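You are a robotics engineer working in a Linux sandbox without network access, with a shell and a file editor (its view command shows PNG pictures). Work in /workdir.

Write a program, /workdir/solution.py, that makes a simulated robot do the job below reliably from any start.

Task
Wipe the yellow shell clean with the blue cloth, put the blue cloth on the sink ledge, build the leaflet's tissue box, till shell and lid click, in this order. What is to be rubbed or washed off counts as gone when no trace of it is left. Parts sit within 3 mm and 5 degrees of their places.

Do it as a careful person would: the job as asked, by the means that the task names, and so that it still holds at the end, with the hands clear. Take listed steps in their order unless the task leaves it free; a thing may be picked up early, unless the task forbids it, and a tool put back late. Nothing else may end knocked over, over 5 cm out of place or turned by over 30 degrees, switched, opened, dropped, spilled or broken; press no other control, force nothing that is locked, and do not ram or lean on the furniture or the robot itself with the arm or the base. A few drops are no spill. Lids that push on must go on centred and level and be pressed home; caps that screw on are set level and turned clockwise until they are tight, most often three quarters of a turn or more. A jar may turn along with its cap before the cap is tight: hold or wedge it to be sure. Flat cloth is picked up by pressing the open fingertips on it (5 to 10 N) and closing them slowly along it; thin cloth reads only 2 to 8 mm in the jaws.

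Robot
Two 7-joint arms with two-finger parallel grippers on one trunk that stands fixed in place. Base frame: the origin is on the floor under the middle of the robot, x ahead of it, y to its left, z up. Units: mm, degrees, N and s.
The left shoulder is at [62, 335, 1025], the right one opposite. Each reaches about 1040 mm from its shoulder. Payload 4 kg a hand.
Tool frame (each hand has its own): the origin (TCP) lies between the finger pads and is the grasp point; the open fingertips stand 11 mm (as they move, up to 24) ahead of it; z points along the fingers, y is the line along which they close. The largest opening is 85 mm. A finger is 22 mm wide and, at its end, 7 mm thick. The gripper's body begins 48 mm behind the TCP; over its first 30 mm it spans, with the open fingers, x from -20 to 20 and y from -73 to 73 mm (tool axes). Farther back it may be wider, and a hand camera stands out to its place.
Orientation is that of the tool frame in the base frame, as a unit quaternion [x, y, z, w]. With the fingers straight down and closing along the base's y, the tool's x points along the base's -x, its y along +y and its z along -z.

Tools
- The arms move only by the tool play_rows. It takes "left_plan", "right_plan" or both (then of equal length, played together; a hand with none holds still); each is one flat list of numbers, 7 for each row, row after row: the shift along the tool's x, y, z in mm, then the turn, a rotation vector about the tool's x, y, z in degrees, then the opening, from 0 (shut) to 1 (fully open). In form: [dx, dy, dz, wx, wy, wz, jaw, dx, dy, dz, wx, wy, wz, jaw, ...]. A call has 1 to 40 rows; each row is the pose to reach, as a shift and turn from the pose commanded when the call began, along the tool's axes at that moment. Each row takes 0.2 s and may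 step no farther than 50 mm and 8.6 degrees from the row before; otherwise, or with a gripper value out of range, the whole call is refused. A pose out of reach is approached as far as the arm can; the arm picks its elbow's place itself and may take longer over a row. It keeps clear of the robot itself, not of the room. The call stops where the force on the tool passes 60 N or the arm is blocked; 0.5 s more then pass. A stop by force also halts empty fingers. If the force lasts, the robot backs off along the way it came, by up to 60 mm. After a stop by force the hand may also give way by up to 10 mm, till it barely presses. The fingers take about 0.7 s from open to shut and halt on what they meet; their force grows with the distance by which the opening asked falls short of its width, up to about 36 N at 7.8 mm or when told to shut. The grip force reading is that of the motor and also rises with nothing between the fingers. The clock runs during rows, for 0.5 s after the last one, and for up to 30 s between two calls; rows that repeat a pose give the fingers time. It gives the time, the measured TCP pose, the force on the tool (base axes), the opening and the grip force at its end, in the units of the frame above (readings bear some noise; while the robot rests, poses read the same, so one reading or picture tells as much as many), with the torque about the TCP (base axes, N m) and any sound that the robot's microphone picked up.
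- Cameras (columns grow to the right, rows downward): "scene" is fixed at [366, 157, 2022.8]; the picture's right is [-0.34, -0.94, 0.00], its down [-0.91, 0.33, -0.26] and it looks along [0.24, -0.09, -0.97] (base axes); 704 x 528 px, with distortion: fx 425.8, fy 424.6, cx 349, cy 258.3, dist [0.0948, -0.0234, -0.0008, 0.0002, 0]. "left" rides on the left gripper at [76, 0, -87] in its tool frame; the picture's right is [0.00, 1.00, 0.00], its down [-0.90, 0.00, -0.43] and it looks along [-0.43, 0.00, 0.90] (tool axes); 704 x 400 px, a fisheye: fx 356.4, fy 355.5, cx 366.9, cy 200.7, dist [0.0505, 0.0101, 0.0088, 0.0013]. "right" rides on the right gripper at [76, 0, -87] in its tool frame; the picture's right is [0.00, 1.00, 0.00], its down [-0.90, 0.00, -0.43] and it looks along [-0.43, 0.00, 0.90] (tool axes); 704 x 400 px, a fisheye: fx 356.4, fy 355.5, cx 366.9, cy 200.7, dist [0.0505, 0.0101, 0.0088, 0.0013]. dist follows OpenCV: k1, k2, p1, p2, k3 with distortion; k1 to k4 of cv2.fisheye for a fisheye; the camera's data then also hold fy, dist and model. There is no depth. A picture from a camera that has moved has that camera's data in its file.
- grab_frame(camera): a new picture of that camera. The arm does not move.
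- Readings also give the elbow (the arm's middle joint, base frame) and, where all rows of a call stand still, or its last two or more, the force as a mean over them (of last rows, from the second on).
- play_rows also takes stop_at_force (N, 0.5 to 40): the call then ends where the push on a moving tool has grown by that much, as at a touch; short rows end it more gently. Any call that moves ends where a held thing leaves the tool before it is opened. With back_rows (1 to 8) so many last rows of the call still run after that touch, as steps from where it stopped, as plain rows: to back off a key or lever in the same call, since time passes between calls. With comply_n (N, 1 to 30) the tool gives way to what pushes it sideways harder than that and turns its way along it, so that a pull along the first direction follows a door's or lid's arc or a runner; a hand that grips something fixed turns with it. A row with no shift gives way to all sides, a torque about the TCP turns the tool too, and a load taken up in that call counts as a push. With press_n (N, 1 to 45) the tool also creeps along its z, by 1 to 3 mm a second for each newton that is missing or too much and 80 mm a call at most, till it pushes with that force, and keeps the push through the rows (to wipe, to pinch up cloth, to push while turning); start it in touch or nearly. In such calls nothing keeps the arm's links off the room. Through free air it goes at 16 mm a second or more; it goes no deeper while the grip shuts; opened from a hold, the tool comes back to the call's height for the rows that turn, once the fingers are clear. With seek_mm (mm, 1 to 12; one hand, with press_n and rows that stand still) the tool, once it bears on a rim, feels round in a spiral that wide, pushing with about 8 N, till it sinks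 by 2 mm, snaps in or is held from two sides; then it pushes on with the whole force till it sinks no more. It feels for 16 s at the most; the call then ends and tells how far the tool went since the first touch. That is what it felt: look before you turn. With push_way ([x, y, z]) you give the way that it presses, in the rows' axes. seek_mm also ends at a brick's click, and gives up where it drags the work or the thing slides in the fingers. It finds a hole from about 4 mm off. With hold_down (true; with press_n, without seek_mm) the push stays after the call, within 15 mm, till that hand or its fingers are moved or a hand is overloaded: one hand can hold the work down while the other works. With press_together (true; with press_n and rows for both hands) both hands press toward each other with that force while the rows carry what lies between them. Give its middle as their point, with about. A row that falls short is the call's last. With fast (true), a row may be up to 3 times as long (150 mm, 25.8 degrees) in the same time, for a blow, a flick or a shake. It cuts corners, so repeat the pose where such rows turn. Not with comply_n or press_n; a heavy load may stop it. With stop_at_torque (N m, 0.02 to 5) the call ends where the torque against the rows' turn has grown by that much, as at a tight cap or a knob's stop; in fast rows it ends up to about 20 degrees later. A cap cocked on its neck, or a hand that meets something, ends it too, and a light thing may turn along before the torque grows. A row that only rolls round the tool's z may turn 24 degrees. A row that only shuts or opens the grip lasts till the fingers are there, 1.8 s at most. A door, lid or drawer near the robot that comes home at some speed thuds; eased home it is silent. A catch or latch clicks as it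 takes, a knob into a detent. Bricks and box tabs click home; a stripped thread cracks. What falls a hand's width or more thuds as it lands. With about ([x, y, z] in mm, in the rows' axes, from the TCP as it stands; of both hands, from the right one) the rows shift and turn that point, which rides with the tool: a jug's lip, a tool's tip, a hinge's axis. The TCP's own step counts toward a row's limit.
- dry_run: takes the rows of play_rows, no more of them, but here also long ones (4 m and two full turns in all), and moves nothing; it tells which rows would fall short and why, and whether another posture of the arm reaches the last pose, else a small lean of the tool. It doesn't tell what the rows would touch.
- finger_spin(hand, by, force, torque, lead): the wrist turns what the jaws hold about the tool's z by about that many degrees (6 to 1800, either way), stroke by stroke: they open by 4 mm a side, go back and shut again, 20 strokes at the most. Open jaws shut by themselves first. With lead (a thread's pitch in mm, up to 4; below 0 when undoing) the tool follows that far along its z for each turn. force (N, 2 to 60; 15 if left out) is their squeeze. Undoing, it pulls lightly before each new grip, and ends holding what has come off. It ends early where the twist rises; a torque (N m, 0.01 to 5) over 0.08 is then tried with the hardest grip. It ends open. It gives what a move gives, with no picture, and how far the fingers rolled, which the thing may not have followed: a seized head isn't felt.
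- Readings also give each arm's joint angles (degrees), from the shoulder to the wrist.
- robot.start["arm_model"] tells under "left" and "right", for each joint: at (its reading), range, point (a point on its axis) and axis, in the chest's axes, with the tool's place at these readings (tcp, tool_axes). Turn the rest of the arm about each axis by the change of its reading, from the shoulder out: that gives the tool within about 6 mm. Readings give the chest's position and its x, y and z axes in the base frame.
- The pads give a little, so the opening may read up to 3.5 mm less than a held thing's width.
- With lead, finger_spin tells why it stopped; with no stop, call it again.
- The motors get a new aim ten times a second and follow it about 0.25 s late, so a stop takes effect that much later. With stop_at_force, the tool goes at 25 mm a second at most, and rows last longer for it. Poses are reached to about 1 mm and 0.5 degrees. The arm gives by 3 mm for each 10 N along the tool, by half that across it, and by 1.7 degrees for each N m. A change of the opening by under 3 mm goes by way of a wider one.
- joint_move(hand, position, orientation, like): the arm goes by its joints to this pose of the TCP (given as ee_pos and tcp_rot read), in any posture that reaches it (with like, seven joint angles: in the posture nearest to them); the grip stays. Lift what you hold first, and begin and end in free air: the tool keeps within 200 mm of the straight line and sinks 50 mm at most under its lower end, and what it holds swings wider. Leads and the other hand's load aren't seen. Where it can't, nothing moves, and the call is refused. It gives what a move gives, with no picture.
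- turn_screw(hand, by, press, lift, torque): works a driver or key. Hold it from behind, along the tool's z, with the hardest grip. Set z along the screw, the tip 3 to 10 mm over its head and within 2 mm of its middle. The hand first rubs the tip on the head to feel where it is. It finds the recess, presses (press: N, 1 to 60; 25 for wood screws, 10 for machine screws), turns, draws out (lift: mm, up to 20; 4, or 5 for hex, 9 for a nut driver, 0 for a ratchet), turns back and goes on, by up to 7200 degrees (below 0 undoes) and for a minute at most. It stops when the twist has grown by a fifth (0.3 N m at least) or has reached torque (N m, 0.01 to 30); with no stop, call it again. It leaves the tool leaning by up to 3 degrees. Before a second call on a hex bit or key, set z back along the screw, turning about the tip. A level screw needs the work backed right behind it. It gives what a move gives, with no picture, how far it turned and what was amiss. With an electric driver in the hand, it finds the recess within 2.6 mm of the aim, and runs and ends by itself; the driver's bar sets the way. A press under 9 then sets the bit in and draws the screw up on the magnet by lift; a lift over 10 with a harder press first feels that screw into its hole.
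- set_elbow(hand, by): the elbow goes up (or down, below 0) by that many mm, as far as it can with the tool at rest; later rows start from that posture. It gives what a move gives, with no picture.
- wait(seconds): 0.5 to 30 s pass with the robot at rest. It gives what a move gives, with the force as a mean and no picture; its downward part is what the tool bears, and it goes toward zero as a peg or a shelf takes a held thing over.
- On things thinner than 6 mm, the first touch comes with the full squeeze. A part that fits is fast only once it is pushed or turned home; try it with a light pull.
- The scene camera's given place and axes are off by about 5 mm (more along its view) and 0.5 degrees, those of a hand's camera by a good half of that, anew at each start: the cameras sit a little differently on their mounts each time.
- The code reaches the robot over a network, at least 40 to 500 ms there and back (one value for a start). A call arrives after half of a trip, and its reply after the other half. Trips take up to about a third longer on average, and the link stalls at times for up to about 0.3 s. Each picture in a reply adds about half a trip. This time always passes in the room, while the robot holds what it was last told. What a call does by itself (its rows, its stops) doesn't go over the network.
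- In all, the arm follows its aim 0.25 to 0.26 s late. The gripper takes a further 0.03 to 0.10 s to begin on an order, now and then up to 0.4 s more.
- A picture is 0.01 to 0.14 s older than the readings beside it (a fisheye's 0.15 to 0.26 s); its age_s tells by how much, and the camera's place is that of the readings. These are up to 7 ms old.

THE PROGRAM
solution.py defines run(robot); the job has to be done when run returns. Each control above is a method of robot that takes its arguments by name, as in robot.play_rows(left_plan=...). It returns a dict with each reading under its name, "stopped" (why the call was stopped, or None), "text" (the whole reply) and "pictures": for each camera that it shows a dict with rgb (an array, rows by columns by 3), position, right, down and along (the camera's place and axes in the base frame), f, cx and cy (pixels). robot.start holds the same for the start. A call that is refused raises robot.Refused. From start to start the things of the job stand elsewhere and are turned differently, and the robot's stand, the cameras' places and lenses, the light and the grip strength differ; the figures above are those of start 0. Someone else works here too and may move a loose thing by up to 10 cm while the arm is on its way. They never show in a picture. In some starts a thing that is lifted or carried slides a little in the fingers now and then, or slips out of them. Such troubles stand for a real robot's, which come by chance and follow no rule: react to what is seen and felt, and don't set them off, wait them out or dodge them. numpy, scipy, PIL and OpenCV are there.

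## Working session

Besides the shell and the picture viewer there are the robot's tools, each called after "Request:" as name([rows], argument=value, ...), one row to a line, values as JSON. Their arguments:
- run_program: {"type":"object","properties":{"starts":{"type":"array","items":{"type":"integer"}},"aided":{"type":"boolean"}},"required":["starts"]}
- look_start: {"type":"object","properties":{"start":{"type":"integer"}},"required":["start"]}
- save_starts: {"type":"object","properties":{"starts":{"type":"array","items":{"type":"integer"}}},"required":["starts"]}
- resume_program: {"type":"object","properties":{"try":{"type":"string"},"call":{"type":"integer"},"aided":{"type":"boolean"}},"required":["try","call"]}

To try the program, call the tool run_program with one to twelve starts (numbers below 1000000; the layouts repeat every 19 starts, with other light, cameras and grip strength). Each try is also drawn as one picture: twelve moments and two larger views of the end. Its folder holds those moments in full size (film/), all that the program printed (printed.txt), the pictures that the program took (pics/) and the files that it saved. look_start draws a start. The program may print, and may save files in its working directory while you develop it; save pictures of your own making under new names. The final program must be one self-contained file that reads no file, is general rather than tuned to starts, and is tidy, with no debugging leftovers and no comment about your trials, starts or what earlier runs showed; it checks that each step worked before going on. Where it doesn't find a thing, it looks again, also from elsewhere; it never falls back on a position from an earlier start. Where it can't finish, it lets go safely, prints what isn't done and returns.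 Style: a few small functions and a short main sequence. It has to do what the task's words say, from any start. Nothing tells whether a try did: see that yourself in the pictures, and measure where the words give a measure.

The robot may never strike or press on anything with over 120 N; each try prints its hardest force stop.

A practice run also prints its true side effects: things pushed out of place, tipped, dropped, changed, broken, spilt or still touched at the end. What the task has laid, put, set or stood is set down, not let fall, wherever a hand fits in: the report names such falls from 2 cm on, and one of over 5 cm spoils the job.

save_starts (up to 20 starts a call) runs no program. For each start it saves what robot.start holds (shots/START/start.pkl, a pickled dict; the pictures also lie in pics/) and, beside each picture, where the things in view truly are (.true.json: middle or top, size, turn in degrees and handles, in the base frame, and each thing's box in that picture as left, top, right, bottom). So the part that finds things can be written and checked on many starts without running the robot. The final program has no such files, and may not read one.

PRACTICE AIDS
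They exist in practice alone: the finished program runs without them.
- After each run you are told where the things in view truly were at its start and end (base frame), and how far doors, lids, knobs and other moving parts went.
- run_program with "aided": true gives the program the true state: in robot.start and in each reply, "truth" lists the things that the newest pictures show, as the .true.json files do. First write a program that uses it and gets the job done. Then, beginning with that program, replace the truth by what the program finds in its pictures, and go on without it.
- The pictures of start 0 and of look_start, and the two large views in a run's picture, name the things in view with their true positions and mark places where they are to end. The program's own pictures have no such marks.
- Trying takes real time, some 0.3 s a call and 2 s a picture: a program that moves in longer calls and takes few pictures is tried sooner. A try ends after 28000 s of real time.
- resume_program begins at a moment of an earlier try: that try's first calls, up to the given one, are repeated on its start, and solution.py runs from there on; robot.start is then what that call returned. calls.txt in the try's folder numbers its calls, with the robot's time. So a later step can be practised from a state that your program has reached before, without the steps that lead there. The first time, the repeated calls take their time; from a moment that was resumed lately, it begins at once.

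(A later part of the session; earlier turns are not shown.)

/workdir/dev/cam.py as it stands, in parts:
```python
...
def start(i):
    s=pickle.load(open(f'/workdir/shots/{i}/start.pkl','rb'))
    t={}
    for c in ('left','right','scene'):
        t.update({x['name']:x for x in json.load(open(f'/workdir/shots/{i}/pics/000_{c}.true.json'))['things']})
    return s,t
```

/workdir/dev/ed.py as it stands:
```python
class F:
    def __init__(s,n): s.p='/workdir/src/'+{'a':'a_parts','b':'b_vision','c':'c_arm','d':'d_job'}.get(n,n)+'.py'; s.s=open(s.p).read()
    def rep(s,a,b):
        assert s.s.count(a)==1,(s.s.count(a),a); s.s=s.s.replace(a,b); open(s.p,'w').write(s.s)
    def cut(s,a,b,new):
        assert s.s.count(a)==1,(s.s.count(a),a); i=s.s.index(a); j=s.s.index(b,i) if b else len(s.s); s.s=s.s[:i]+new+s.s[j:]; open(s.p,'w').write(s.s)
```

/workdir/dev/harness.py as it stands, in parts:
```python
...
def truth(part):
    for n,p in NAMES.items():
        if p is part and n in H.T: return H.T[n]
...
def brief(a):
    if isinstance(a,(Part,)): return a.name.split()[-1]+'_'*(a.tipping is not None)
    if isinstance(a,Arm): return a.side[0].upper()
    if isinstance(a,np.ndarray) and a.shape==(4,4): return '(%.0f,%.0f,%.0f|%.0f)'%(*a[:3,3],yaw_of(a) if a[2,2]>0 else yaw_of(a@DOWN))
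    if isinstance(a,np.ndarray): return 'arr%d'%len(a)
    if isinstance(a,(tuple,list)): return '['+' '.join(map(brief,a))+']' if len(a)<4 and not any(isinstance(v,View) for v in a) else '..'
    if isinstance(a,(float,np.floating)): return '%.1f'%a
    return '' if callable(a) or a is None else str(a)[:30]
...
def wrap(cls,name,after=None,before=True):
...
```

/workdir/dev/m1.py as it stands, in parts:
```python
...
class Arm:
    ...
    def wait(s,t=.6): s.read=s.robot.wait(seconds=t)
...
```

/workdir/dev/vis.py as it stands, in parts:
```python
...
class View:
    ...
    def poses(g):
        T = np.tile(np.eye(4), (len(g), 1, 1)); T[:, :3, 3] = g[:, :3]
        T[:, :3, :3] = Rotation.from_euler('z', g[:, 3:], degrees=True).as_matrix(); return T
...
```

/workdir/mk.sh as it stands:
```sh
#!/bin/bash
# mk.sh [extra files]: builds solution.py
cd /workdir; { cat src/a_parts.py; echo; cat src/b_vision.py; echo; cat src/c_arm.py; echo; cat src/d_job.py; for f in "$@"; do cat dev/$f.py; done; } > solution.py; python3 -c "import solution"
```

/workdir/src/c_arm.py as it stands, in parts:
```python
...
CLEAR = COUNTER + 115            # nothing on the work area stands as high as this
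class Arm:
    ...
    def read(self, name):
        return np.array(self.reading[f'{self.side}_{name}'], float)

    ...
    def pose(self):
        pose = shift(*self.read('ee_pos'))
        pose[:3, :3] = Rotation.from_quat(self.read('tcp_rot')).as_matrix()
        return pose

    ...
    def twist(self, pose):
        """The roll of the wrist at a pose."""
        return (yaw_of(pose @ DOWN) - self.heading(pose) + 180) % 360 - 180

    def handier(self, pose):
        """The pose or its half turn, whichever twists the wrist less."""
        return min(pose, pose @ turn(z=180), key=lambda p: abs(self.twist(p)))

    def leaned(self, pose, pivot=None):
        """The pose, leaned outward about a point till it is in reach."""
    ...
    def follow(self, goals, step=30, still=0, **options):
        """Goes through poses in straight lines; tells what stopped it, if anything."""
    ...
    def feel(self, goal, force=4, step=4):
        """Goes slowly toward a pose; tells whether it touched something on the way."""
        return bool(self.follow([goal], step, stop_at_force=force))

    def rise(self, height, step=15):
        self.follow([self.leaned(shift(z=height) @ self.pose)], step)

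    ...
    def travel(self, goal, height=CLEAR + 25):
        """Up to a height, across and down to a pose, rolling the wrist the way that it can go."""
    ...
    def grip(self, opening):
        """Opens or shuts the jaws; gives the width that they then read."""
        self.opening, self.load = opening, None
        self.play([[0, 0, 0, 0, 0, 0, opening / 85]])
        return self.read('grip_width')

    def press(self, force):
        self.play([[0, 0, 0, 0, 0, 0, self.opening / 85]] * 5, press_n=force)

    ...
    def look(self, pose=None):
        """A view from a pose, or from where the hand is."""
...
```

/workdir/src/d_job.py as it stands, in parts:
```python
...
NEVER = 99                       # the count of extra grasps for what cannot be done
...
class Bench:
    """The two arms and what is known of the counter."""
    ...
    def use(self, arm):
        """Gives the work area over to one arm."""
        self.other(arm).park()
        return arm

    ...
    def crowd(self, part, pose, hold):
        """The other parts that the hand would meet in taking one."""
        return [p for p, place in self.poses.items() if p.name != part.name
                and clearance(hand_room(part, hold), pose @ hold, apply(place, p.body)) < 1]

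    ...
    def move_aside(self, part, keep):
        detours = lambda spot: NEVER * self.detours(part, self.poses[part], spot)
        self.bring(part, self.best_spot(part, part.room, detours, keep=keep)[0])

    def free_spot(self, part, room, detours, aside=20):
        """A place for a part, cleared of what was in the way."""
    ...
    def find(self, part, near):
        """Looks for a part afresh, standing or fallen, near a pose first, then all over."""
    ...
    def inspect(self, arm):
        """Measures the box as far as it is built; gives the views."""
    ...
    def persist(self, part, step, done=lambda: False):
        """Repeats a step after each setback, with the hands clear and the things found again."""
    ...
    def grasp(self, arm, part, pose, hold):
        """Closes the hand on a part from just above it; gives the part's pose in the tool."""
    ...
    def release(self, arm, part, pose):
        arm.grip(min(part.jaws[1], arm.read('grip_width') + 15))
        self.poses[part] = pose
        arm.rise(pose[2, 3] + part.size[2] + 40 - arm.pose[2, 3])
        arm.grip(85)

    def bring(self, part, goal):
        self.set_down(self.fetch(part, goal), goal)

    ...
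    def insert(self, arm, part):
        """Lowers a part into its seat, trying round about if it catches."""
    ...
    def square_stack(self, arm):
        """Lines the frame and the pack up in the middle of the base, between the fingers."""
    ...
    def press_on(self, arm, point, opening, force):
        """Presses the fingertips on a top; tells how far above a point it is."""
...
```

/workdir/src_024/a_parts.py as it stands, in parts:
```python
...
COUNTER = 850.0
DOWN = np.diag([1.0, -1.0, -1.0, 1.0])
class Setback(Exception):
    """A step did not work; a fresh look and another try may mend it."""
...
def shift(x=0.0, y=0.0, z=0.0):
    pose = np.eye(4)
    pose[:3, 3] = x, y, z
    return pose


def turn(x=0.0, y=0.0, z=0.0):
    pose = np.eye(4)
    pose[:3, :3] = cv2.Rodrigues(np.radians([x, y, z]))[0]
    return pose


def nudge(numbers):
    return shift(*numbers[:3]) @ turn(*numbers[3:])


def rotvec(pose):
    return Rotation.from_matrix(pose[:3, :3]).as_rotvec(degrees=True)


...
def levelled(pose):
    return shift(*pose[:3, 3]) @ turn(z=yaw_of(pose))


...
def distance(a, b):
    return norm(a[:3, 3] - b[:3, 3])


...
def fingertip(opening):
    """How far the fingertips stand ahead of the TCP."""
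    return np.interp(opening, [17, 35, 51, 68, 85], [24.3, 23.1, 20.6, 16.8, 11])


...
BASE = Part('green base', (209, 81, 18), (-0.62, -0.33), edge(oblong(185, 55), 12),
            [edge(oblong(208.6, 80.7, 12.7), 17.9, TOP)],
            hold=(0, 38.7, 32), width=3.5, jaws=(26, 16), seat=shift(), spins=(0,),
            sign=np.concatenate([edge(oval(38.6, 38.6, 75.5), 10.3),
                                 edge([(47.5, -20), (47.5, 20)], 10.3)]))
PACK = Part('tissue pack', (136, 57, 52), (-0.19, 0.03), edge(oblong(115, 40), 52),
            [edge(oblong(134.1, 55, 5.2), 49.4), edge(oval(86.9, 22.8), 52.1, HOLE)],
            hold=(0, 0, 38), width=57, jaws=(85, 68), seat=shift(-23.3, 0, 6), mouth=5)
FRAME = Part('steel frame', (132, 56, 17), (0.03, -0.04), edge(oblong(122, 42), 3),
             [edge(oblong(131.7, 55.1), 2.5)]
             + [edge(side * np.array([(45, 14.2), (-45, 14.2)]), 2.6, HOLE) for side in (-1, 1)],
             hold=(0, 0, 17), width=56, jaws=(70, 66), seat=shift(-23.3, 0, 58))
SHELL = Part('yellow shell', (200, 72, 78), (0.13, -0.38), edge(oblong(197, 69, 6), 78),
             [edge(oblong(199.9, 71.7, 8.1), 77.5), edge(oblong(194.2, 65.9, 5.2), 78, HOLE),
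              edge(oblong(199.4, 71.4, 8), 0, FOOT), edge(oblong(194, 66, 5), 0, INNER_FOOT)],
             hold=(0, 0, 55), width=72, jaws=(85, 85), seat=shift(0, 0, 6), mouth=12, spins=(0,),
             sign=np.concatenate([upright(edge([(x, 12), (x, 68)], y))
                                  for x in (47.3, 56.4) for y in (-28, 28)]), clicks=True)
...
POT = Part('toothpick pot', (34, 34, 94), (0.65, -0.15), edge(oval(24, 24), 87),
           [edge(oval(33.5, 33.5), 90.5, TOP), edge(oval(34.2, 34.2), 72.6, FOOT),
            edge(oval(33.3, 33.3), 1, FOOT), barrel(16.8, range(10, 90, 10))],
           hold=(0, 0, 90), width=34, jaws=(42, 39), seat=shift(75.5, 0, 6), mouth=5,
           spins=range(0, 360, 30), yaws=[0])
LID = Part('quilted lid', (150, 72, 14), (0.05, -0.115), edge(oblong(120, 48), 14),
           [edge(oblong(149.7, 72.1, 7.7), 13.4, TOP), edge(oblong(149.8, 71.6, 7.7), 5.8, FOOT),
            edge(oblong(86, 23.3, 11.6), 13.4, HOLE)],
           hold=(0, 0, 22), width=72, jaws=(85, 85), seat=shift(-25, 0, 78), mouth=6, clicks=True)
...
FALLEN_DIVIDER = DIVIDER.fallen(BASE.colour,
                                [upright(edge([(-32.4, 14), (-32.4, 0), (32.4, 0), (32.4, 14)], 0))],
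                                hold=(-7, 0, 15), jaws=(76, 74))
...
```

```bash
cd /workdir; tail -42 runs/024_start105/calls.txt | awk '{printf "%s %s %s; ", $1,$2,$4}'; echo; echo; tail -45 runs/024_start107/calls.txt | awk '{printf "%s %s %s; ", $1,$2,$4}'; ls runs/024_start105/pics | tail -24 | grep png | tr '\n' ' '; ls runs/024_start107/pics | tail -24 | grep png | tr '\n' ' '; cat dev/pm.py
```

```text
479 917.6 wait; 480 917.8 grab_frame; 481 919.9 play_rows; 482 921.4 wait; 483 921.6 grab_frame; 484 924.7 play_rows; 485 926.2 wait; 486 926.5 grab_frame; 487 927.7 play_rows; 488 929.2 wait; 489 929.4 grab_frame; 490 931.8 play_rows; 491 933.3 wait; 492 933.6 grab_frame; 493 936.4 play_rows; 494 937.9 wait; 495 938.1 grab_frame; 496 941.9 play_rows; 497 943.4 wait; 498 943.6 grab_frame; 499 944.9 play_rows; 500 946.4 wait; 501 946.6 grab_frame; 502 949.8 play_rows; 503 951.3 wait; 504 951.6 grab_frame; 505 954.3 play_rows; 506 955.9 wait; 507 956.1 grab_frame; 508 959.5 play_rows; 509 961.1 wait; 510 961.3 grab_frame; 511 962.5 play_rows; 512 964.0 wait; 513 964.2 grab_frame; 514 966.7 play_rows; 515 968.2 wait; 516 968.4 grab_frame; 517 970.4 play_rows; 518 972.0 wait; 519 972.2 grab_frame; 520 979.3 play_rows; 

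463 878.0 play_rows; 464 882.0 play_rows; 465 883.5 wait; 466 883.8 grab_frame; 467 885.9 play_rows; 468 887.5 wait; 469 887.8 grab_frame; 470 894.4 play_rows; 471 899.0 play_rows; 472 900.5 wait; 473 900.8 grab_frame; 474 902.9 play_rows; 475 904.5 wait; 476 904.7 grab_frame; 477 907.2 play_rows; 478 908.8 wait; 479 909.1 grab_frame; 480 911.2 play_rows; 481 912.8 wait; 482 913.0 grab_frame; 483 916.6 play_rows; 484 918.1 wait; 485 918.4 grab_frame; 486 919.7 play_rows; 487 921.3 wait; 488 921.6 grab_frame; 489 924.1 play_rows; 490 925.7 wait; 491 925.9 grab_frame; 492 928.1 play_rows; 493 929.6 wait; 494 929.9 grab_frame; 495 933.3 play_rows; 496 934.9 wait; 497 935.2 grab_frame; 498 936.5 play_rows; 499 938.1 wait; 500 938.3 grab_frame; 501 940.7 play_rows; 502 942.3 wait; 503 942.5 grab_frame; 504 944.7 play_rows; 505 946.2 wait; 506 946.5 grab_frame; 507 951.8 play_rows; 538_right.png 541_right.png 544_right.png 547_right.png 551_right.png 554_right.png 557_right.png 560_right.png 563_right.png 566_right.png 569_right.png 572_right.png 524_left.png 527_left.png 530_left.png 533_left.png 536_left.png 539_left.png 542_left.png 546_left.png 549_left.png 552_left.png 555_left.png 558_left.png import sys,pickle,cv2,numpy as np,argparse
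def tile(ims,cols,out='/workdir/v/a.png'):
    h=max(i.shape[0] for i in ims); w=max(i.shape[1] for i in ims); W=np.zeros((-(-len(ims)//cols)*h,cols*w,3),np.uint8)
    for j,im in enumerate(ims): W[j//cols*h:j//cols*h+im.shape[0],j%cols*w:j%cols*w+im.shape[1]]=im
    cv2.imwrite(out,W[...,::-1])
if __name__=='__main__':
    a=argparse.ArgumentParser(); a.add_argument('files',nargs='+'); a.add_argument('-o',default='/workdir/v/a.png'); a.add_argument('-c',type=int,default=3); a.add_argument('-s',type=float,default=.7); a.add_argument('-g',type=float,default=1); a.add_argument('--crop',type=int,nargs=4); a=a.parse_args()
    ims=[]
    for f in a.files:
        im=pickle.load(open(f,'rb'))['pic']['rgb'] if f.endswith('pkl') else cv2.imread(f)[...,::-1]
        if a.crop: im=im[a.crop[1]:a.crop[3],a.crop[0]:a.crop[2]]
        im=np.clip(cv2.resize(im,None,fx=a.s,fy=a.s,interpolation=cv2.INTER_CUBIC if a.s>1 else cv2.INTER_AREA)*a.g,0,255).astype(np.uint8)
        cv2.putText(im,f.split('start')[-1][:-4],(4,14),0,.5,(255,255,0),1); ims.append(im)
    tile(ims,a.c,a.o)
```

View /workdir/runs/024_start104/film.png

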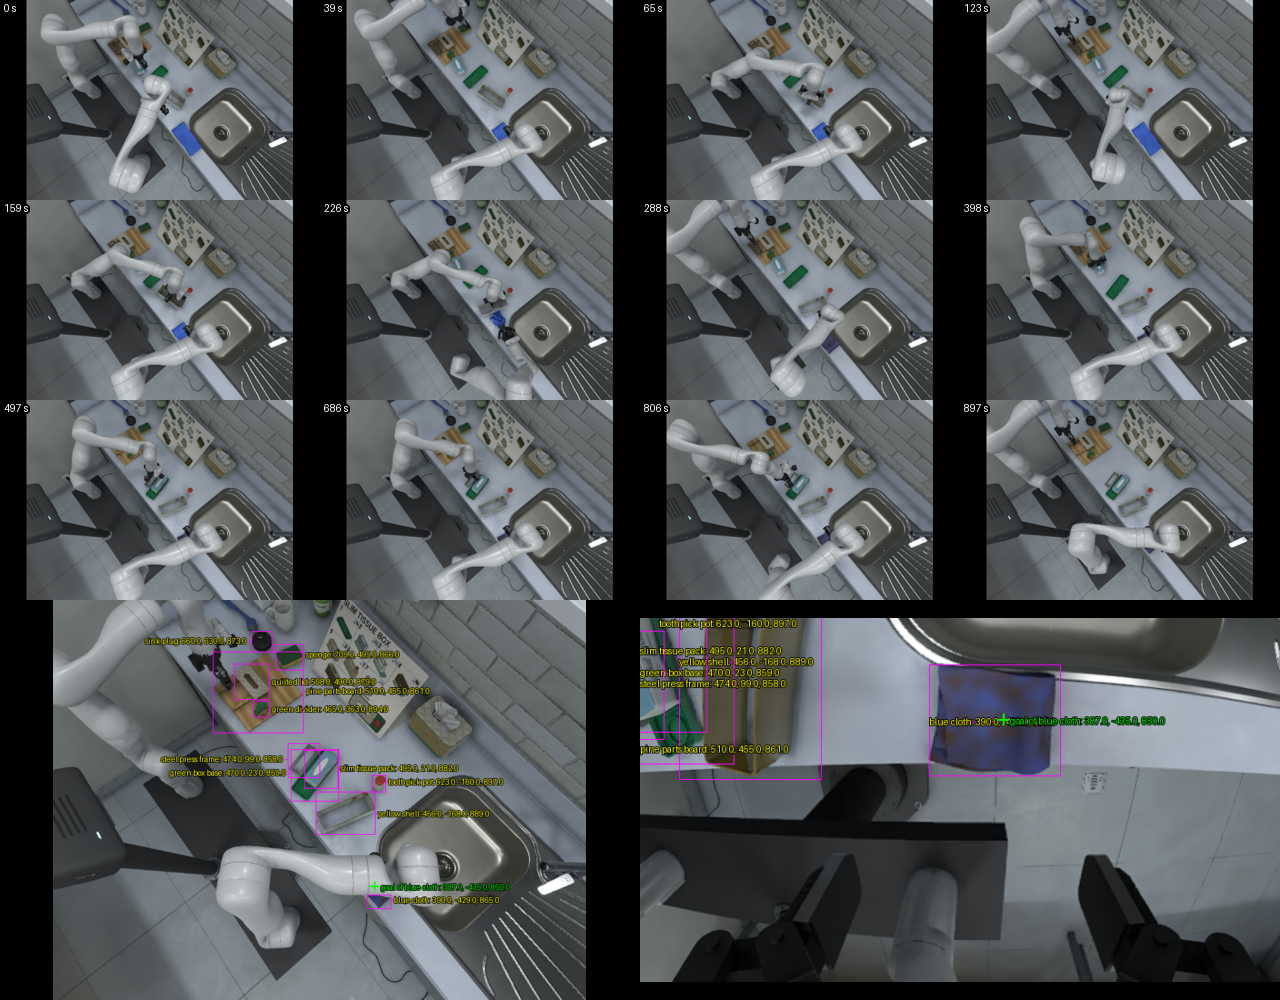

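```bash
cd /workdir; sed -n 430,470p runs/024_start105/calls.txt | awk '{printf "%s +%.1f %s; ", $1,$2-p,$4; p=$2}'; echo; echo; sed -n 432,466p runs/024_start107/calls.txt | awk '{printf "%s +%.1f %s; ", $1,$2-p,$4; p=$2}'; echo; echo; tail -26 runs/024_start106/calls.txt | awk '{printf "%s +%.1f %s; ", $1,$2-p,$4; p=$2}'; echo; grep -h "heard" runs/0*/log.txt | sed 's/.*~ //' | sort | uniq -c; grep -B3 -A3 "heard.*pop" runs/0*/log.txt | sed 's/  */ /g' | cut -c1-150 | head -40
```

```text
430 +834.6 grab_frame; 431 +4.2 play_rows; 432 +1.5 wait; 433 +0.2 grab_frame; 434 +2.0 play_rows; 435 +1.0 play_rows; 436 +1.5 play_rows; 437 +1.5 play_rows; 438 +1.5 play_rows; 439 +1.5 play_rows; 440 +1.5 play_rows; 441 +1.9 play_rows; 442 +1.5 play_rows; 443 +1.5 play_rows; 444 +1.5 play_rows; 445 +1.5 play_rows; 446 +1.6 play_rows; 447 +1.5 play_rows; 448 +1.8 play_rows; 449 +1.7 play_rows; 450 +4.5 play_rows; 451 +1.5 wait; 452 +0.2 grab_frame; 453 +1.3 play_rows; 454 +1.6 play_rows; 455 +1.5 play_rows; 456 +1.5 play_rows; 457 +1.5 play_rows; 458 +1.5 play_rows; 459 +1.5 play_rows; 460 +1.6 play_rows; 461 +1.8 play_rows; 462 +1.7 play_rows; 463 +1.8 play_rows; 464 +1.7 play_rows; 465 +0.9 play_rows; 466 +0.9 play_rows; 467 +1.0 play_rows; 468 +1.1 play_rows; 469 +1.1 play_rows; 470 +0.9 play_rows; 

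432 +825.0 play_rows; 433 +1.5 wait; 434 +0.3 grab_frame; 435 +4.4 play_rows; 436 +1.6 wait; 437 +0.2 grab_frame; 438 +1.4 play_rows; 439 +1.0 play_rows; 440 +1.6 play_rows; 441 +1.6 play_rows; 442 +1.6 play_rows; 443 +1.5 play_rows; 444 +1.6 play_rows; 445 +1.6 play_rows; 446 +1.8 play_rows; 447 +1.6 play_rows; 448 +1.6 play_rows; 449 +1.5 play_rows; 450 +1.6 play_rows; 451 +1.6 play_rows; 452 +1.6 play_rows; 453 +1.9 play_rows; 454 +1.8 play_rows; 455 +4.8 play_rows; 456 +1.5 wait; 457 +0.3 grab_frame; 458 +1.3 play_rows; 459 +0.9 play_rows; 460 +1.6 play_rows; 461 +1.4 play_rows; 462 +1.8 play_rows; 463 +4.5 play_rows; 464 +4.0 play_rows; 465 +1.5 wait; 466 +0.3 grab_frame; 

425 +839.1 play_rows; 426 +1.8 play_rows; 427 +1.6 play_rows; 428 +2.0 play_rows; 429 +1.8 play_rows; 430 +4.7 play_rows; 431 +1.6 wait; 432 +0.4 grab_frame; 433 +1.5 play_rows; 434 +1.6 play_rows; 435 +1.9 play_rows; 436 +2.0 play_rows; 437 +1.9 play_rows; 438 +1.8 play_rows; 439 +1.0 play_rows; 440 +1.2 play_rows; 441 +1.2 play_rows; 442 +1.4 play_rows; 443 +1.1 play_rows; 444 +1.5 play_rows; 445 +1.1 play_rows; 446 +3.1 play_rows; 447 +1.8 play_rows; 448 +1.5 play_rows; 449 +1.5 play_rows; 450 +3.9 play_rows; 
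      2 heard: pop
     72 heard: snap
     11 heard: thud
      2 heard: thud, thud
      2 heard: thud, thud, thud
runs/015_start26/log.txt- 501.7 #319 = locate divider err [-33.6 -38.2 -15.9] yaw -88.6 tilt 4.4/0 ag [0.48, 0.54]
runs/015_start26/log.txt- 503.3 #320 ~MOVED pack [693.0, 157.0, 882.0] -> [690.0, 155.0, 882.0] yaw 105.0 106.0 tilt 0 tcp [658. 189. 950.]
runs/015_start26/log.txt- 503.3 #320 ~MOVED frame [695.0, 155.0, 916.0] -> [690.0, 152.0, 916.0] yaw 105.0 106.0 tilt 0 tcp [658. 189. 950.]
runs/015_start26/log.txt: 503.3 #320 ~ heard: pop
runs/015_start26/log.txt- 504.1 #321 ~ heard: snap
runs/015_start26/log.txt: 513.6 #327 ~ heard: pop
runs/015_start26/log.txt- 513.6 #327 ~stop stopped in row 4 (left hand): the arm was blocked (hand on something outside); the commanded pose is now th
runs/015_start26/log.txt- 514.7 #328 = feel touch (660,189,950|-73) short 38.4 F [-0.3 0.6 0.7]
runs/015_start26/log.txt- 514.7 #328 !! Setback grasp the fingers met something
```

```bash
cd /workdir; cat > dev/lidx.py <<'E'

# ---- lid latch experiments
PARTS=(BASE,SHELL,LID)
_tr=Arm.take_reply; H.talk=False
def take_reply(arm,reply):
    arm.reading=reply
    if H.talk and 'left_ee_pos' in reply: P('      .z %.1f F %s w %.1f'%(arm.pose[2,3],arm.read('wrist_force'),arm.read('grip_width')),[H.T[n]['foot_top_z'] for n in ('quilted lid','yellow shell','green box base')])
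    return _tr(arm,reply)
Arm.take_reply=take_reply
_click=Bench.click
def click(b,arm):
    H.talk=arm.load is LID; return _click(b,arm)
Bench.click=click
_build=Bench.build
def build(b):
    _build(b); arm=min(b.arms,key=lambda a:distance(a.pose,b.poses[BASE])); seat=b.poses[LID]
    for drop in (9,2):
        H.talk=False; P('PULL'); hold=min(LID.holds,key=lambda h:norm(rotvec(inv(arm.pose)@seat@h)))
        arm.travel(shift(z=30)@seat@hold,0); b.grasp(arm,LID,seat,hold); H.talk=True
        for i in range(6): arm.rise(1.5)
        arm.follow([shift(z=drop)@seat@hold],5); P('DROP',drop); arm.grip(85); arm.rise(30); arm.look()
        P('PRESS'); arm.grip(40); tip=arm.handier(seat@shift(z=14)@DOWN)@shift(z=-fingertip(40)); arm.travel(shift(z=15)@tip,0); arm.feel(shift(z=-6)@tip,4,3); P('nominal',tip[2,3])
        for f in (6,10,14,20): arm.press(f)
        arm.rise(40); arm.grip(85)
Bench.build=build
E
./mk.sh harness nowipe lidx
```

```text
(no output)
```

Request:
run_program(starts=[105], aided=true)

```text
start 105: the program ran to its end; ended at 590 s after 325 calls; force stops 0; side effects: none; picture: runs/025_start105/film.png
truly, at the start (base frame, mm): blue cloth middle [494.0, -453.0, 856.0], its own corners [[445.0, -340.0, 851.0], [447.0, -358.0, 860.0], [461.0, -343.0, 857.0], [459.0, -348.0, 855.0]], 27% lying open; yellow shell middle [495.0, -4.0, 889.0], turned -86.0 degrees; sink ledge top [487.0, -485.0, 850.0], turned -90.0 degrees; green box base middle [675.0, -61.0, 859.0], turned -137.0 degrees; slim tissue pack middle [690.0, 150.0, 876.0], turned 64.0 degrees; steel press frame middle [492.0, 419.0, 880.0], turned -87.0 degrees; green divider middle [554.0, 295.0, 894.0], turned -87.0 degrees; toothpick pot middle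 [559.0, -233.0, 897.0], turned -78.0 degrees; quilted lid middle [590.0, 425.0, 879.0], turned -87.0 degrees; pine parts board middle [594.0, 390.0, 861.0], turned -87.0 degrees
truly, at the end (base frame, mm): blue cloth middle [494.0, -453.0, 856.0], its own corners [[445.0, -340.0, 851.0], [447.0, -358.0, 860.0], [461.0, -343.0, 857.0], [459.0, -348.0, 855.0]], 27% lying open; yellow shell middle [598.0, -12.0, 895.0], turned 179.0 degrees; sink ledge top [487.0, -485.0, 850.0], turned -90.0 degrees; green box base middle [598.0, -12.0, 859.0], turned 179.0 degrees; slim tissue pack middle [690.0, 150.0, 876.0], turned 64.0 degrees; steel press frame middle [492.0, 419.0, 880.0], turned -87.0 degrees; green divider middle [554.0, 295.0, 894.0], turned -87.0 degrees; toothpick pot middle [559.0, -233.0, 897.0], turned -78.0 degrees; quilted lid middle [623.0, -12.0, 935.0], turned 179.0 degrees; pine parts board middle [594.0, 390.0, 861.0], turned -87.0 degrees
truly, parts that move: towel dispenser cover turns from 0 (shut) to 80 (open) degrees: 0 at the start, 0 to 0 on the way, 0 at the end
green base: it is not where it was; trying again
green base: it slipped out of the fingers; trying again
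```

```bash
cd /workdir; sed -n '/fit_in lid/,$p' runs/025_start105/log.txt | sed 's/  */ /g; s/\[ /[/g; s/\.0\b//g' | cut -c1-120
```

```text
 426.8 #217 fit_in lid
 440.3 #224 = inspect L err [-0. -0.7 0. ] yaw 0.6 tilt 0/0 ag 0.92
 453.5 #230 = locate lid err [0.5 -0. 0.9] yaw 0.2 tilt 0/0 ag [0.9, 0.92]
 460.9 #235 = grasp L w 72 lean 0
 468.7 #239 = check_hold err [-0.2 -0. 1.7] yaw -0.1 tilt 0.8/0 ag 0.82
 474 #242 = feel touch (621,-13,953|-2) short 5.2 F [0.6 -0.1 1.4]
 475.7 #243 .z 952.8 F [0.8 0.2 5.6] w 72 [[929, 944], [856, 934], [850, 868]]
 475.7 #243 = press 6 z 952.8 F [0.8 0.2 5.6]
 477.4 #244 ~ heard: snap
 477.4 #244 .z 952 F [1.2 -0.6 7.4] w 72 [[928, 942], [856, 934], [850, 868]]
 477.4 #244 = press 10 z 952 F [1.2 -0.6 7.4]
 478.3 #245 .z 952 F [0.6 -0.2 4.5] w 72 [[928, 942], [856, 934], [850, 868]]
 479.2 #246 .z 952.1 F [-0.3 1.7 3.9] w 72 [[928, 942], [856, 934], [850, 868]]
 480.2 #247 .z 952.1 F [0.1 1.4 1.9] w 72 [[928, 942], [856, 934], [850, 868]]
 480.2 #247 = insert true off seat [-0. 0.1 0. ] yaw 0 tilt 0
 481.3 #248 .z 950.8 F [-0.9 -0.2 0.4] w 85.1 [[928, 942], [856, 934], [850, 868]]
 482.6 #249 .z 982.2 F [-0.8 0.8 -0.1] w 85.1 [[928, 942], [856, 934], [850, 868]]
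 483.5 #250 .z 982.2 F [0.1 0.2 -0.5] w 85.1 [[928, 942], [856, 934], [850, 868]]
 484.8 #251 .z 982.2 F [-0.2 0.1 0.1] w 40.4 [[928, 942], [856, 934], [850, 868]]
 485.8 #252 .z 990.2 F [0.4 -0.6 -0.2] w 40.4 [[928, 942], [856, 934], [850, 868]]
 488.7 #253 .z 964.6 F [-0.1 0.4 0.9] w 40.4 [[928, 942], [856, 934], [850, 868]]
 488.7 #253 = feel touch (621,-13,965|-2) short 6.4 F [-0.1 0.4 0.9]
 490.4 #254 .z 964.5 F [-1.6 2.2 15. ] w 40.7 [[928, 942], [856, 934], [850, 868]]
 490.4 #254 = press 16 z 964.5 F [-1.6 2.2 15. ]
 491.7 #255 .z 991 F [0.1 0.6 0.1] w 40.4 [[928, 942], [856, 934], [850, 868]]
 493.2 #256 .z 991.9 F [-0.3 0.2 -0.5] w 84.5 [[928, 942], [856, 934], [850, 868]]
 493.2 #256 = press_on 0.2
 493.2 #256 = seated True ag 0.82 true off seat [-0. 0.1 0. ] yaw 0 tilt 0
 493.2 #256 PULL
 508.9 #267 = grasp L w 72.2 lean 0
 509.9 #268 .z 950.9 F [0.1 -0.7 1.3] w 72.2 [[928, 942], [856, 934], [850, 868]]
 510.8 #269 .z 951.4 F [-0.4 0.3 -1.8] w 72.2 [[929, 943], [856, 935], [850, 869]]
 511.7 #270 ~MOVED base [596, -11, 859] -> [596, -12, 862] yaw 178 179 tilt 0 tcp [621. -12. 954.]
 511.7 #270 .z 953.5 F [0.3 0.4 -2.8] w 72.2 [[930, 945], [858, 937], [852, 871]]
 512.6 #271 .z 955 F [0.1 1. -2.5] w 72.2 [[932, 946], [860, 938], [853, 872]]
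 513.5 #272 .z 956.9 F [-0.3 0. -1.6] w 72.2 [[934, 949], [862, 940], [856, 874]]
 514.5 #273 .z 958.8 F [0.4 0.8 -2.7] w 72.2 [[936, 950], [864, 942], [857, 876]]
 515.4 #274 .z 958.8 F [-0.3 -0.3 -2.2] w 72.2 [[935, 951], [863, 943], [857, 877]]
 515.4 #274 DROP 9
 516.5 #275 ~MOVED shell [596, -11, 903] -> [597, -12, 895] yaw 179 179 tilt 0 tcp [621. -12. 960.]
 516.5 #275 ~MOVED base [595, -11, 867] -> [597, -12, 859] yaw 179 179 tilt 0 tcp [621. -12. 960.]
 516.5 #275 .z 960 F [0.2 0.2 -0.1] w 85.1 [[928, 942], [856, 934], [850, 868]]
 518 #276 .z 988.8 F [-0.1 -0.8 -0.1] w 85.1 [[928, 942], [856, 934], [850, 868]]
 519.5 #277 .z 988.5 F [0.3 0.4 -0.5] w 85.1 [[928, 942], [856, 934], [850, 868]]
 519.5 #278 PRESS
 521.1 #279 .z 988.5 F [0.3 -0.3 -0.3] w 40.4 [[928, 942], [856, 934], [850, 868]]
 522 #280 .z 979.1 F [-0.2 -0.6 0.5] w 40.4 [[928, 942], [856, 934], [850, 868]]
 524.4 #281 .z 964.7 F [-0.1 1.1 1.1] w 40.4 [[928, 942], [856, 934], [850, 868]]
 524.4 #281 = feel touch (621,-12,965|-1) short 6.4 F [-0.1 1.1 1.1]
 524.4 #281 nominal 964.31875
 526.1 #282 .z 964.6 F [-0.2 1.1 7.3] w 40.8 [[928, 942], [856, 934], [850, 868]]
 526.1 #282 = press 6 z 964.6 F [-0.2 1.1 7.3]
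 527.8 #283 .z 964.6 F [-1.6 1.2 10.7] w 40.8 [[928, 942], [856, 934], [850, 868]]
 527.8 #283 = press 10 z 964.6 F [-1.6 1.2 10.7]
 529.5 #284 .z 964.5 F [-1.7 1.1 14.5] w 41.2 [[928, 942], [856, 934], [850, 868]]
 529.5 #284 = press 14 z 964.5 F [-1.7 1.1 14.5]
 531.9 #285 .z 964.7 F [-2.2 3.2 19.6] w 40.1 [[928, 942], [856, 934], [850, 868]]
 531.9 #285 = press 20 z 964.7 F [-2.2 3.2 19.6]
 533.7 #286 .z 988.3 F [0.6 0.4 0.4] w 40.5 [[928, 942], [856, 934], [850, 868]]
 535 #287 .z 988.3 F [0.4 -0.1 0.8] w 85.2 [[928, 942], [856, 934], [850, 868]]
 535 #287 PULL
 560 #304 = grasp L w 72.1 lean 0
 561 #305 .z 950.6 F [-0.4 -0.9 0.1] w 72.1 [[928, 942], [856, 934], [850, 868]]
 561.9 #306 .z 951.7 F [-0.4 1.2 -2.5] w 72.1 [[929, 943], [857, 935], [851, 869]]
 562.8 #307 .z 953.3 F [1.2 0.1 -2.7] w 72.1 [[931, 945], [858, 937], [852, 871]]
 563.8 #308 .z 955.4 F [-0.5 -0.3 -1.4] w 72.1 [[933, 947], [861, 939], [854, 873]]
 564.7 #309 .z 956.7 F [0.4 0. -2.9] w 72.1 [[934, 948], [862, 940], [856, 874]]
 565.6 #310 .z 958 F [-0.5 -1.1 -3.4] w 72.1 [[935, 950], [863, 942], [857, 875]]
 566.7 #311 ~MOVED shell [598, -11, 902] -> [597, -11, 896] yaw 179 179 tilt 0 tcp [621. -12. 952.]
 566.7 #311 ~MOVED base [598, -11, 866] -> [597, -11, 860] yaw 179 179 tilt 0 tcp [621. -12. 952.]
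 566.7 #311 .z 951.6 F [-0.3 0.2 -2.7] w 72.1 [[929, 943], [857, 935], [851, 869]]
 566.7 #311 DROP 2
 568 #312 .z 952.8 F [0. -0.7 0.4] w 85.1 [[928, 942], [856, 934], [850, 868]]
 569.5 #313 .z 983.2 F [-0.6 -0.4 0.4] w 85.1 [[928, 942], [856, 934], [850, 868]]
 571 #314 .z 983.2 F [-1.6 -1.1 0.8] w 85.1 [[928, 942], [856, 934], [850, 868]]
 571 #315 PRESS
 572.6 #316 .z 983.5 F [0. 0. -0.6] w 40.1 [[928, 942], [856, 934], [850, 868]]
 573.5 #317 .z 979.4 F [0.4 -1. 0.2] w 40.1 [[928, 942], [856, 934], [850, 868]]
 575.9 #318 .z 964.4 F [0.1 0.5 0. ] w 40.1 [[928, 942], [856, 934], [850, 868]]
 575.9 #318 = feel touch (622,-12,964|-1) short 6.1 F [0.1 0.5 0. ]
 575.9 #318 nominal 964.31875
 577.6 #319 .z 964.4 F [0.5 -0.2 6. ] w 40.1 [[928, 942], [856, 934], [850, 868]]
 577.6 #319 = press 6 z 964.4 F [0.5 -0.2 6. ]
 579.3 #320 .z 964.3 F [-1. 0.7 10.5] w 40.1 [[928, 942], [856, 934], [850, 868]]
 579.3 #320 = press 10 z 964.3 F [-1. 0.7 10.5]
 581 #321 .z 964.3 F [-1.9 0.9 14.5] w 40.8 [[928, 942], [856, 934], [850, 868]]
 581 #321 = press 14 z 964.3 F [-1.9 0.9 14.5]
 582.9 #322 .z 964.2 F [-1. 0.4 20.3] w 40.8 [[928, 942], [856, 934], [850, 868]]
 582.9 #322 = press 20 z 964.2 F [-1. 0.4 20.3]
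 584.2 #323 ~stop stopped in row 3 (left hand): the held thing left the tool; the commanded pose is now the measured one
 584.2 #323 .z 971.9 F [-0.5 0.6 1.2] w 39.8 [[928, 942], [856, 934], [850, 868]]
 585.7 #324 .z 969.8 F [-0.3 0.9 -0.2] w 85 [[928, 942], [856, 934], [850, 868]]
 585.7 #324 let_go
 590.4 #325 .z 1118.8 F [0.1 -0.8 -0.4] w 85 [[928, 942], [856, 934], [850, 868]]
 590.4 #325 END shell true off seat [0. -0. 0.] yaw 0 tilt 0
 590.4 #325 END lid true off seat [0. -0.4 0. ] yaw 0 tilt 0
 590.4 #325 wall 824.1969816684723 cpu 48.407407042
```

```bash
cd /workdir; sed -n 466,482p runs/024_start105/calls.txt | awk '{printf "%s +%.1f %s; ", $1,$2-p,$4; p=$2}'; echo; grep -n "^45[0-9] \|^46[0-9] " runs/024_start105/calls.txt | head -3; ls runs/024_start105/film; ls runs/024_start105/pics | grep png | tail -18 | tr '\n' ' '
```

```text
466 +892.5 play_rows; 467 +1.0 play_rows; 468 +1.1 play_rows; 469 +1.1 play_rows; 470 +0.9 play_rows; 471 +1.4 play_rows; 472 +0.9 play_rows; 473 +3.0 play_rows; 474 +2.3 play_rows; 475 +1.8 play_rows; 476 +1.3 play_rows; 477 +4.5 play_rows; 478 +4.3 play_rows; 479 +1.5 wait; 480 +0.2 grab_frame; 481 +2.1 play_rows; 482 +1.5 wait; 
450:450 870.0 s play_rows
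451:451 871.5 s wait
452:452 871.7 s grab_frame
00_0s.png
01_41s.png
02_66s.png
03_121s.png
04_172s.png
05_244s.png
06_305s.png
07_425s.png
08_584s.png
09_762s.png
10_847s.png
11_979s.png
477_left.png 480_left.png 483_left.png 503_left.png 532_right.png 535_right.png 538_right.png 541_right.png 544_right.png 547_right.png 551_right.png 554_right.png 557_right.png 560_right.png 563_right.png 566_right.png 569_right.png 572_right.png 
```

```bash
cd /workdir/dev; python3 - <<'E'
from ed import F
a=F('a'); c=F('c'); d=F('d'); h=F('../dev/harness')
d.cut('''    def press_on(self, arm, point, opening, force):''','''        views = self.inspect(arm)
        seat = self.poses[BASE] @ part.seat''','''    def height_of(self, arm, point):
        """Feels with a shut finger how far above a point a top is."""
        height = self.touch(arm, arm.handier(point @ DOWN), 0)
        arm.rise(40)
        arm.grip(85)
        return height

    def seated(self, part):
        """Whether a part that has been let go sits in its place."""
        if part.clicks:
            return any(arm.clicked for arm in self.arms)
        if self.off_seat(part) > 30:
            return False
        arm = min(self.arms, key=lambda arm: distance(arm.pose, self.poses[BASE]))
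''')
d.rep("abs(self.press_on(arm, seat @ turn(z=-90) @ shift(5, 0, part.size[2]), 0, 6)) < 3","abs(self.height_of(arm, seat @ turn(z=-90) @ shift(5, 0, part.size[2]))) < 3")
d.rep('''    def height_of(self, arm, point):''','''    def off_seat(self, part):
        return norm((self.poses[BASE] @ part.seat - self.poses[part])[:2, 3])

    def height_of(self, arm, point):''')
d.cut('''    def make_room(self, part, hold):''','''    def fetch(self, part''','''    def touch(self, arm, tips, opening):
        """Lightly presses the fingertips on a top that is expected at a pose; tells how much higher it is."""
        goal = arm.leaned(tips @ shift(z=-fingertip(opening)), tips)
        arm.grip(opening)
        arm.travel(shift(z=25) @ goal, 0)
        if arm.feel(shift(z=-6) @ goal, 4, 3):
            arm.press(6)
        return arm.pose[2, 3] - goal[2, 3]

    def drag(self, arm, part, obstacle):
        """Slides a flat part sideways under the fingertips, away from an obstacle."""
        pose = levelled(self.poses[part])
        side = -np.sign((inv(pose) @ self.poses[obstacle])[1, 3])
        far_edge = pose @ shift(0, side * (part.size[1] / 2 - 8), part.patch[0, 0, 2])
        tips = far_edge @ turn(z=90 * side) @ DOWN
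        tips = tips if abs(arm.twist(tips)) < 140 else arm.handier(tips)
        self.use(arm).travel(arm.leaned(shift(z=CLEAR + 25 - tips[2, 3]) @ tips))
        self.touch(arm, tips, 24)
        way = shift(*45 * side * pose[:3, 1])
        arm.follow([way @ arm.pose], 4, press_n=6)
        arm.rise(CLEAR + 25 - arm.pose[2, 3])
        arm.grip(85)
        self.find(part.twin or part, way @ pose)

    def make_room(self, arm, part, hold):
        """Parts a part from a neighbour that the hand would meet; tells whether there was one."""
        pose = self.poses[part]
        for other in self.crowd(part, pose, hold):
            if other in (SHELL, POT) and other not in self.built and part.name != POT.name:
                self.persist(other, lambda: self.move_aside(other, (part.room, pose)))
                return True
            if part in (FRAME, LID, FALLEN_DIVIDER) and pose[2, 3] < COUNTER + 15:
                self.drag(arm, part, other)
                return True

''')
d.rep("if self.make_room(part, hold):","if self.make_room(arm, part, hold):")
d.cut('''            if plan is None:
                self.bring(part, self.free_spot''','''                continue
            arm, self.poses''','''            if plan is None:
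                self.stage(part, goal, arms)
''')
d.rep('''    def fetch(self, part, goal, arms=None):''','''    def stage(self, part, goal, arms=None):
        """Puts a part on a free place from which one grasp takes it to a goal."""
        def detours(spot):
            return NEVER * (self.detours(part, spot, goal, arms) or self.detours(part, self.poses[part], spot))

        self.bring(part, self.free_spot(part, part.room, detours))

    def fetch(self, part, goal, arms=None):''')
d.rep("            if part is not BASE and self.built:\n","            if goal[2, 3] > COUNTER + 3 and self.built:\n")
d.cut('''    def fit_in(self, part):''','''

def run(robot):''','''    def mend_box(self, part):
        """After a setback, takes a part off the box and sets right what it has shifted there."""
        if part in (FRAME, SHELL, LID) and self.off_seat(part) < 60 and self.poses[part][2, 3] > COUNTER + 4:
            self.stage(part, self.poses[BASE] @ part.seat)
        if self.built[-1] in (PACK, FRAME) and not self.seated(self.built[-1]):
            below = self.built.pop()
            self.find(below, self.poses[below])
            self.add(below, 1)

    def fit_in(self, part, again):
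        if again:
            self.mend_box(part)
        arm = self.fetch(part, self.poses[BASE] @ part.seat)
        self.insert(arm, part)
        if part is FRAME:
            self.square_stack(arm)
        self.release(arm, part, self.poses[BASE] @ part.seat)
        if not self.seated(part):
            raise Setback('it is not in its place')

    def add(self, part, tries=0):
        tries = itertools.count(tries)
        self.left.clicked = self.right.clicked = False
        self.persist(part, lambda: self.fit_in(part, next(tries)), lambda: self.seated(part))
        self.poses[part] = self.poses[BASE] @ part.seat
        self.built.append(part)

    def build(self):
        self.persist(BASE, self.place_base)
        self.built.append(BASE)
        for part in PARTS[1:]:
            self.add(part)
''')
a.rep("import copy\n","import copy\nimport itertools\n")
h.rep("wrap(Bench,'press_on'","wrap(Bench,'height_of'")
h.rep("'let_go','hand_over')","'let_go','hand_over','drag','stage','mend_box')")
p=F('../dev/plan_test'); p.rep("b.make_room(part,hold)","b.make_room(arm,part,hold)")
E
cat > drop2.py <<'E'

# ---- drop injector: lets each listed part fall once, when it has come within a set distance of its seat
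H.rng=None; H.drop={}
_play=Arm.play
def play(self,rows,**o):
    p=self.load; b=H.bench
    if H.rng is None:
        H.rng=np.random.default_rng(int(self.robot.start['pictures']['left']['rgb'].sum())+SEED); H.drop={q:H.rng.uniform(*r) for q,r in DROP.items()}
    if p in H.drop and b.built and not o:
        rows=np.array(rows,float); seat=b.poses[BASE]@p.seat
        d=[norm((self.pose@nudge(r[:6])@self.held-seat)[:2,3]) for r in rows]
        if min(d)<H.drop[p]:
            k=int(np.argmax(np.array(d)<H.drop[p])); want=H.drop.pop(p)
            if k:
                f=(d[k-1]-want)/(d[k-1]-d[k]); rows[k,:6]=rows[k-1,:6]+f*(rows[k,:6]-rows[k-1,:6])
            _play(self,rows[:k+1]); P('DROP',brief(p),'at %.0f'%want,brief(self.pose))
            self.reading=self.robot.play_rows(**{self.side+'_plan':[0,0,0,0,0,0,min((self.read('grip_width')+25)/85,1)]*2+[0,0,-20,0,0,0,1]})
            x=truth(p); self.reading=self.robot.wait(seconds=1.5); self.robot.grab_frame(camera='scene'); x=truth(p); P('LANDED',x['centre'],'tilt',x['tilt'],rel(p))
            self.load=None; raise Setback('it slipped out of the fingers',shift(*self.pose[:2,3],COUNTER))
    return _play(self,rows,**o)
Arm.play=play
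E
cat > dA.py <<'E'
SEED=0; DROP={FRAME:(72,95),LID:(2,4)}; PARTS=(BASE,PACK,FRAME,SHELL,LID)
E
cd ..; ./mk.sh harness nowipe drop2 dA
```

```text
(no output)
```

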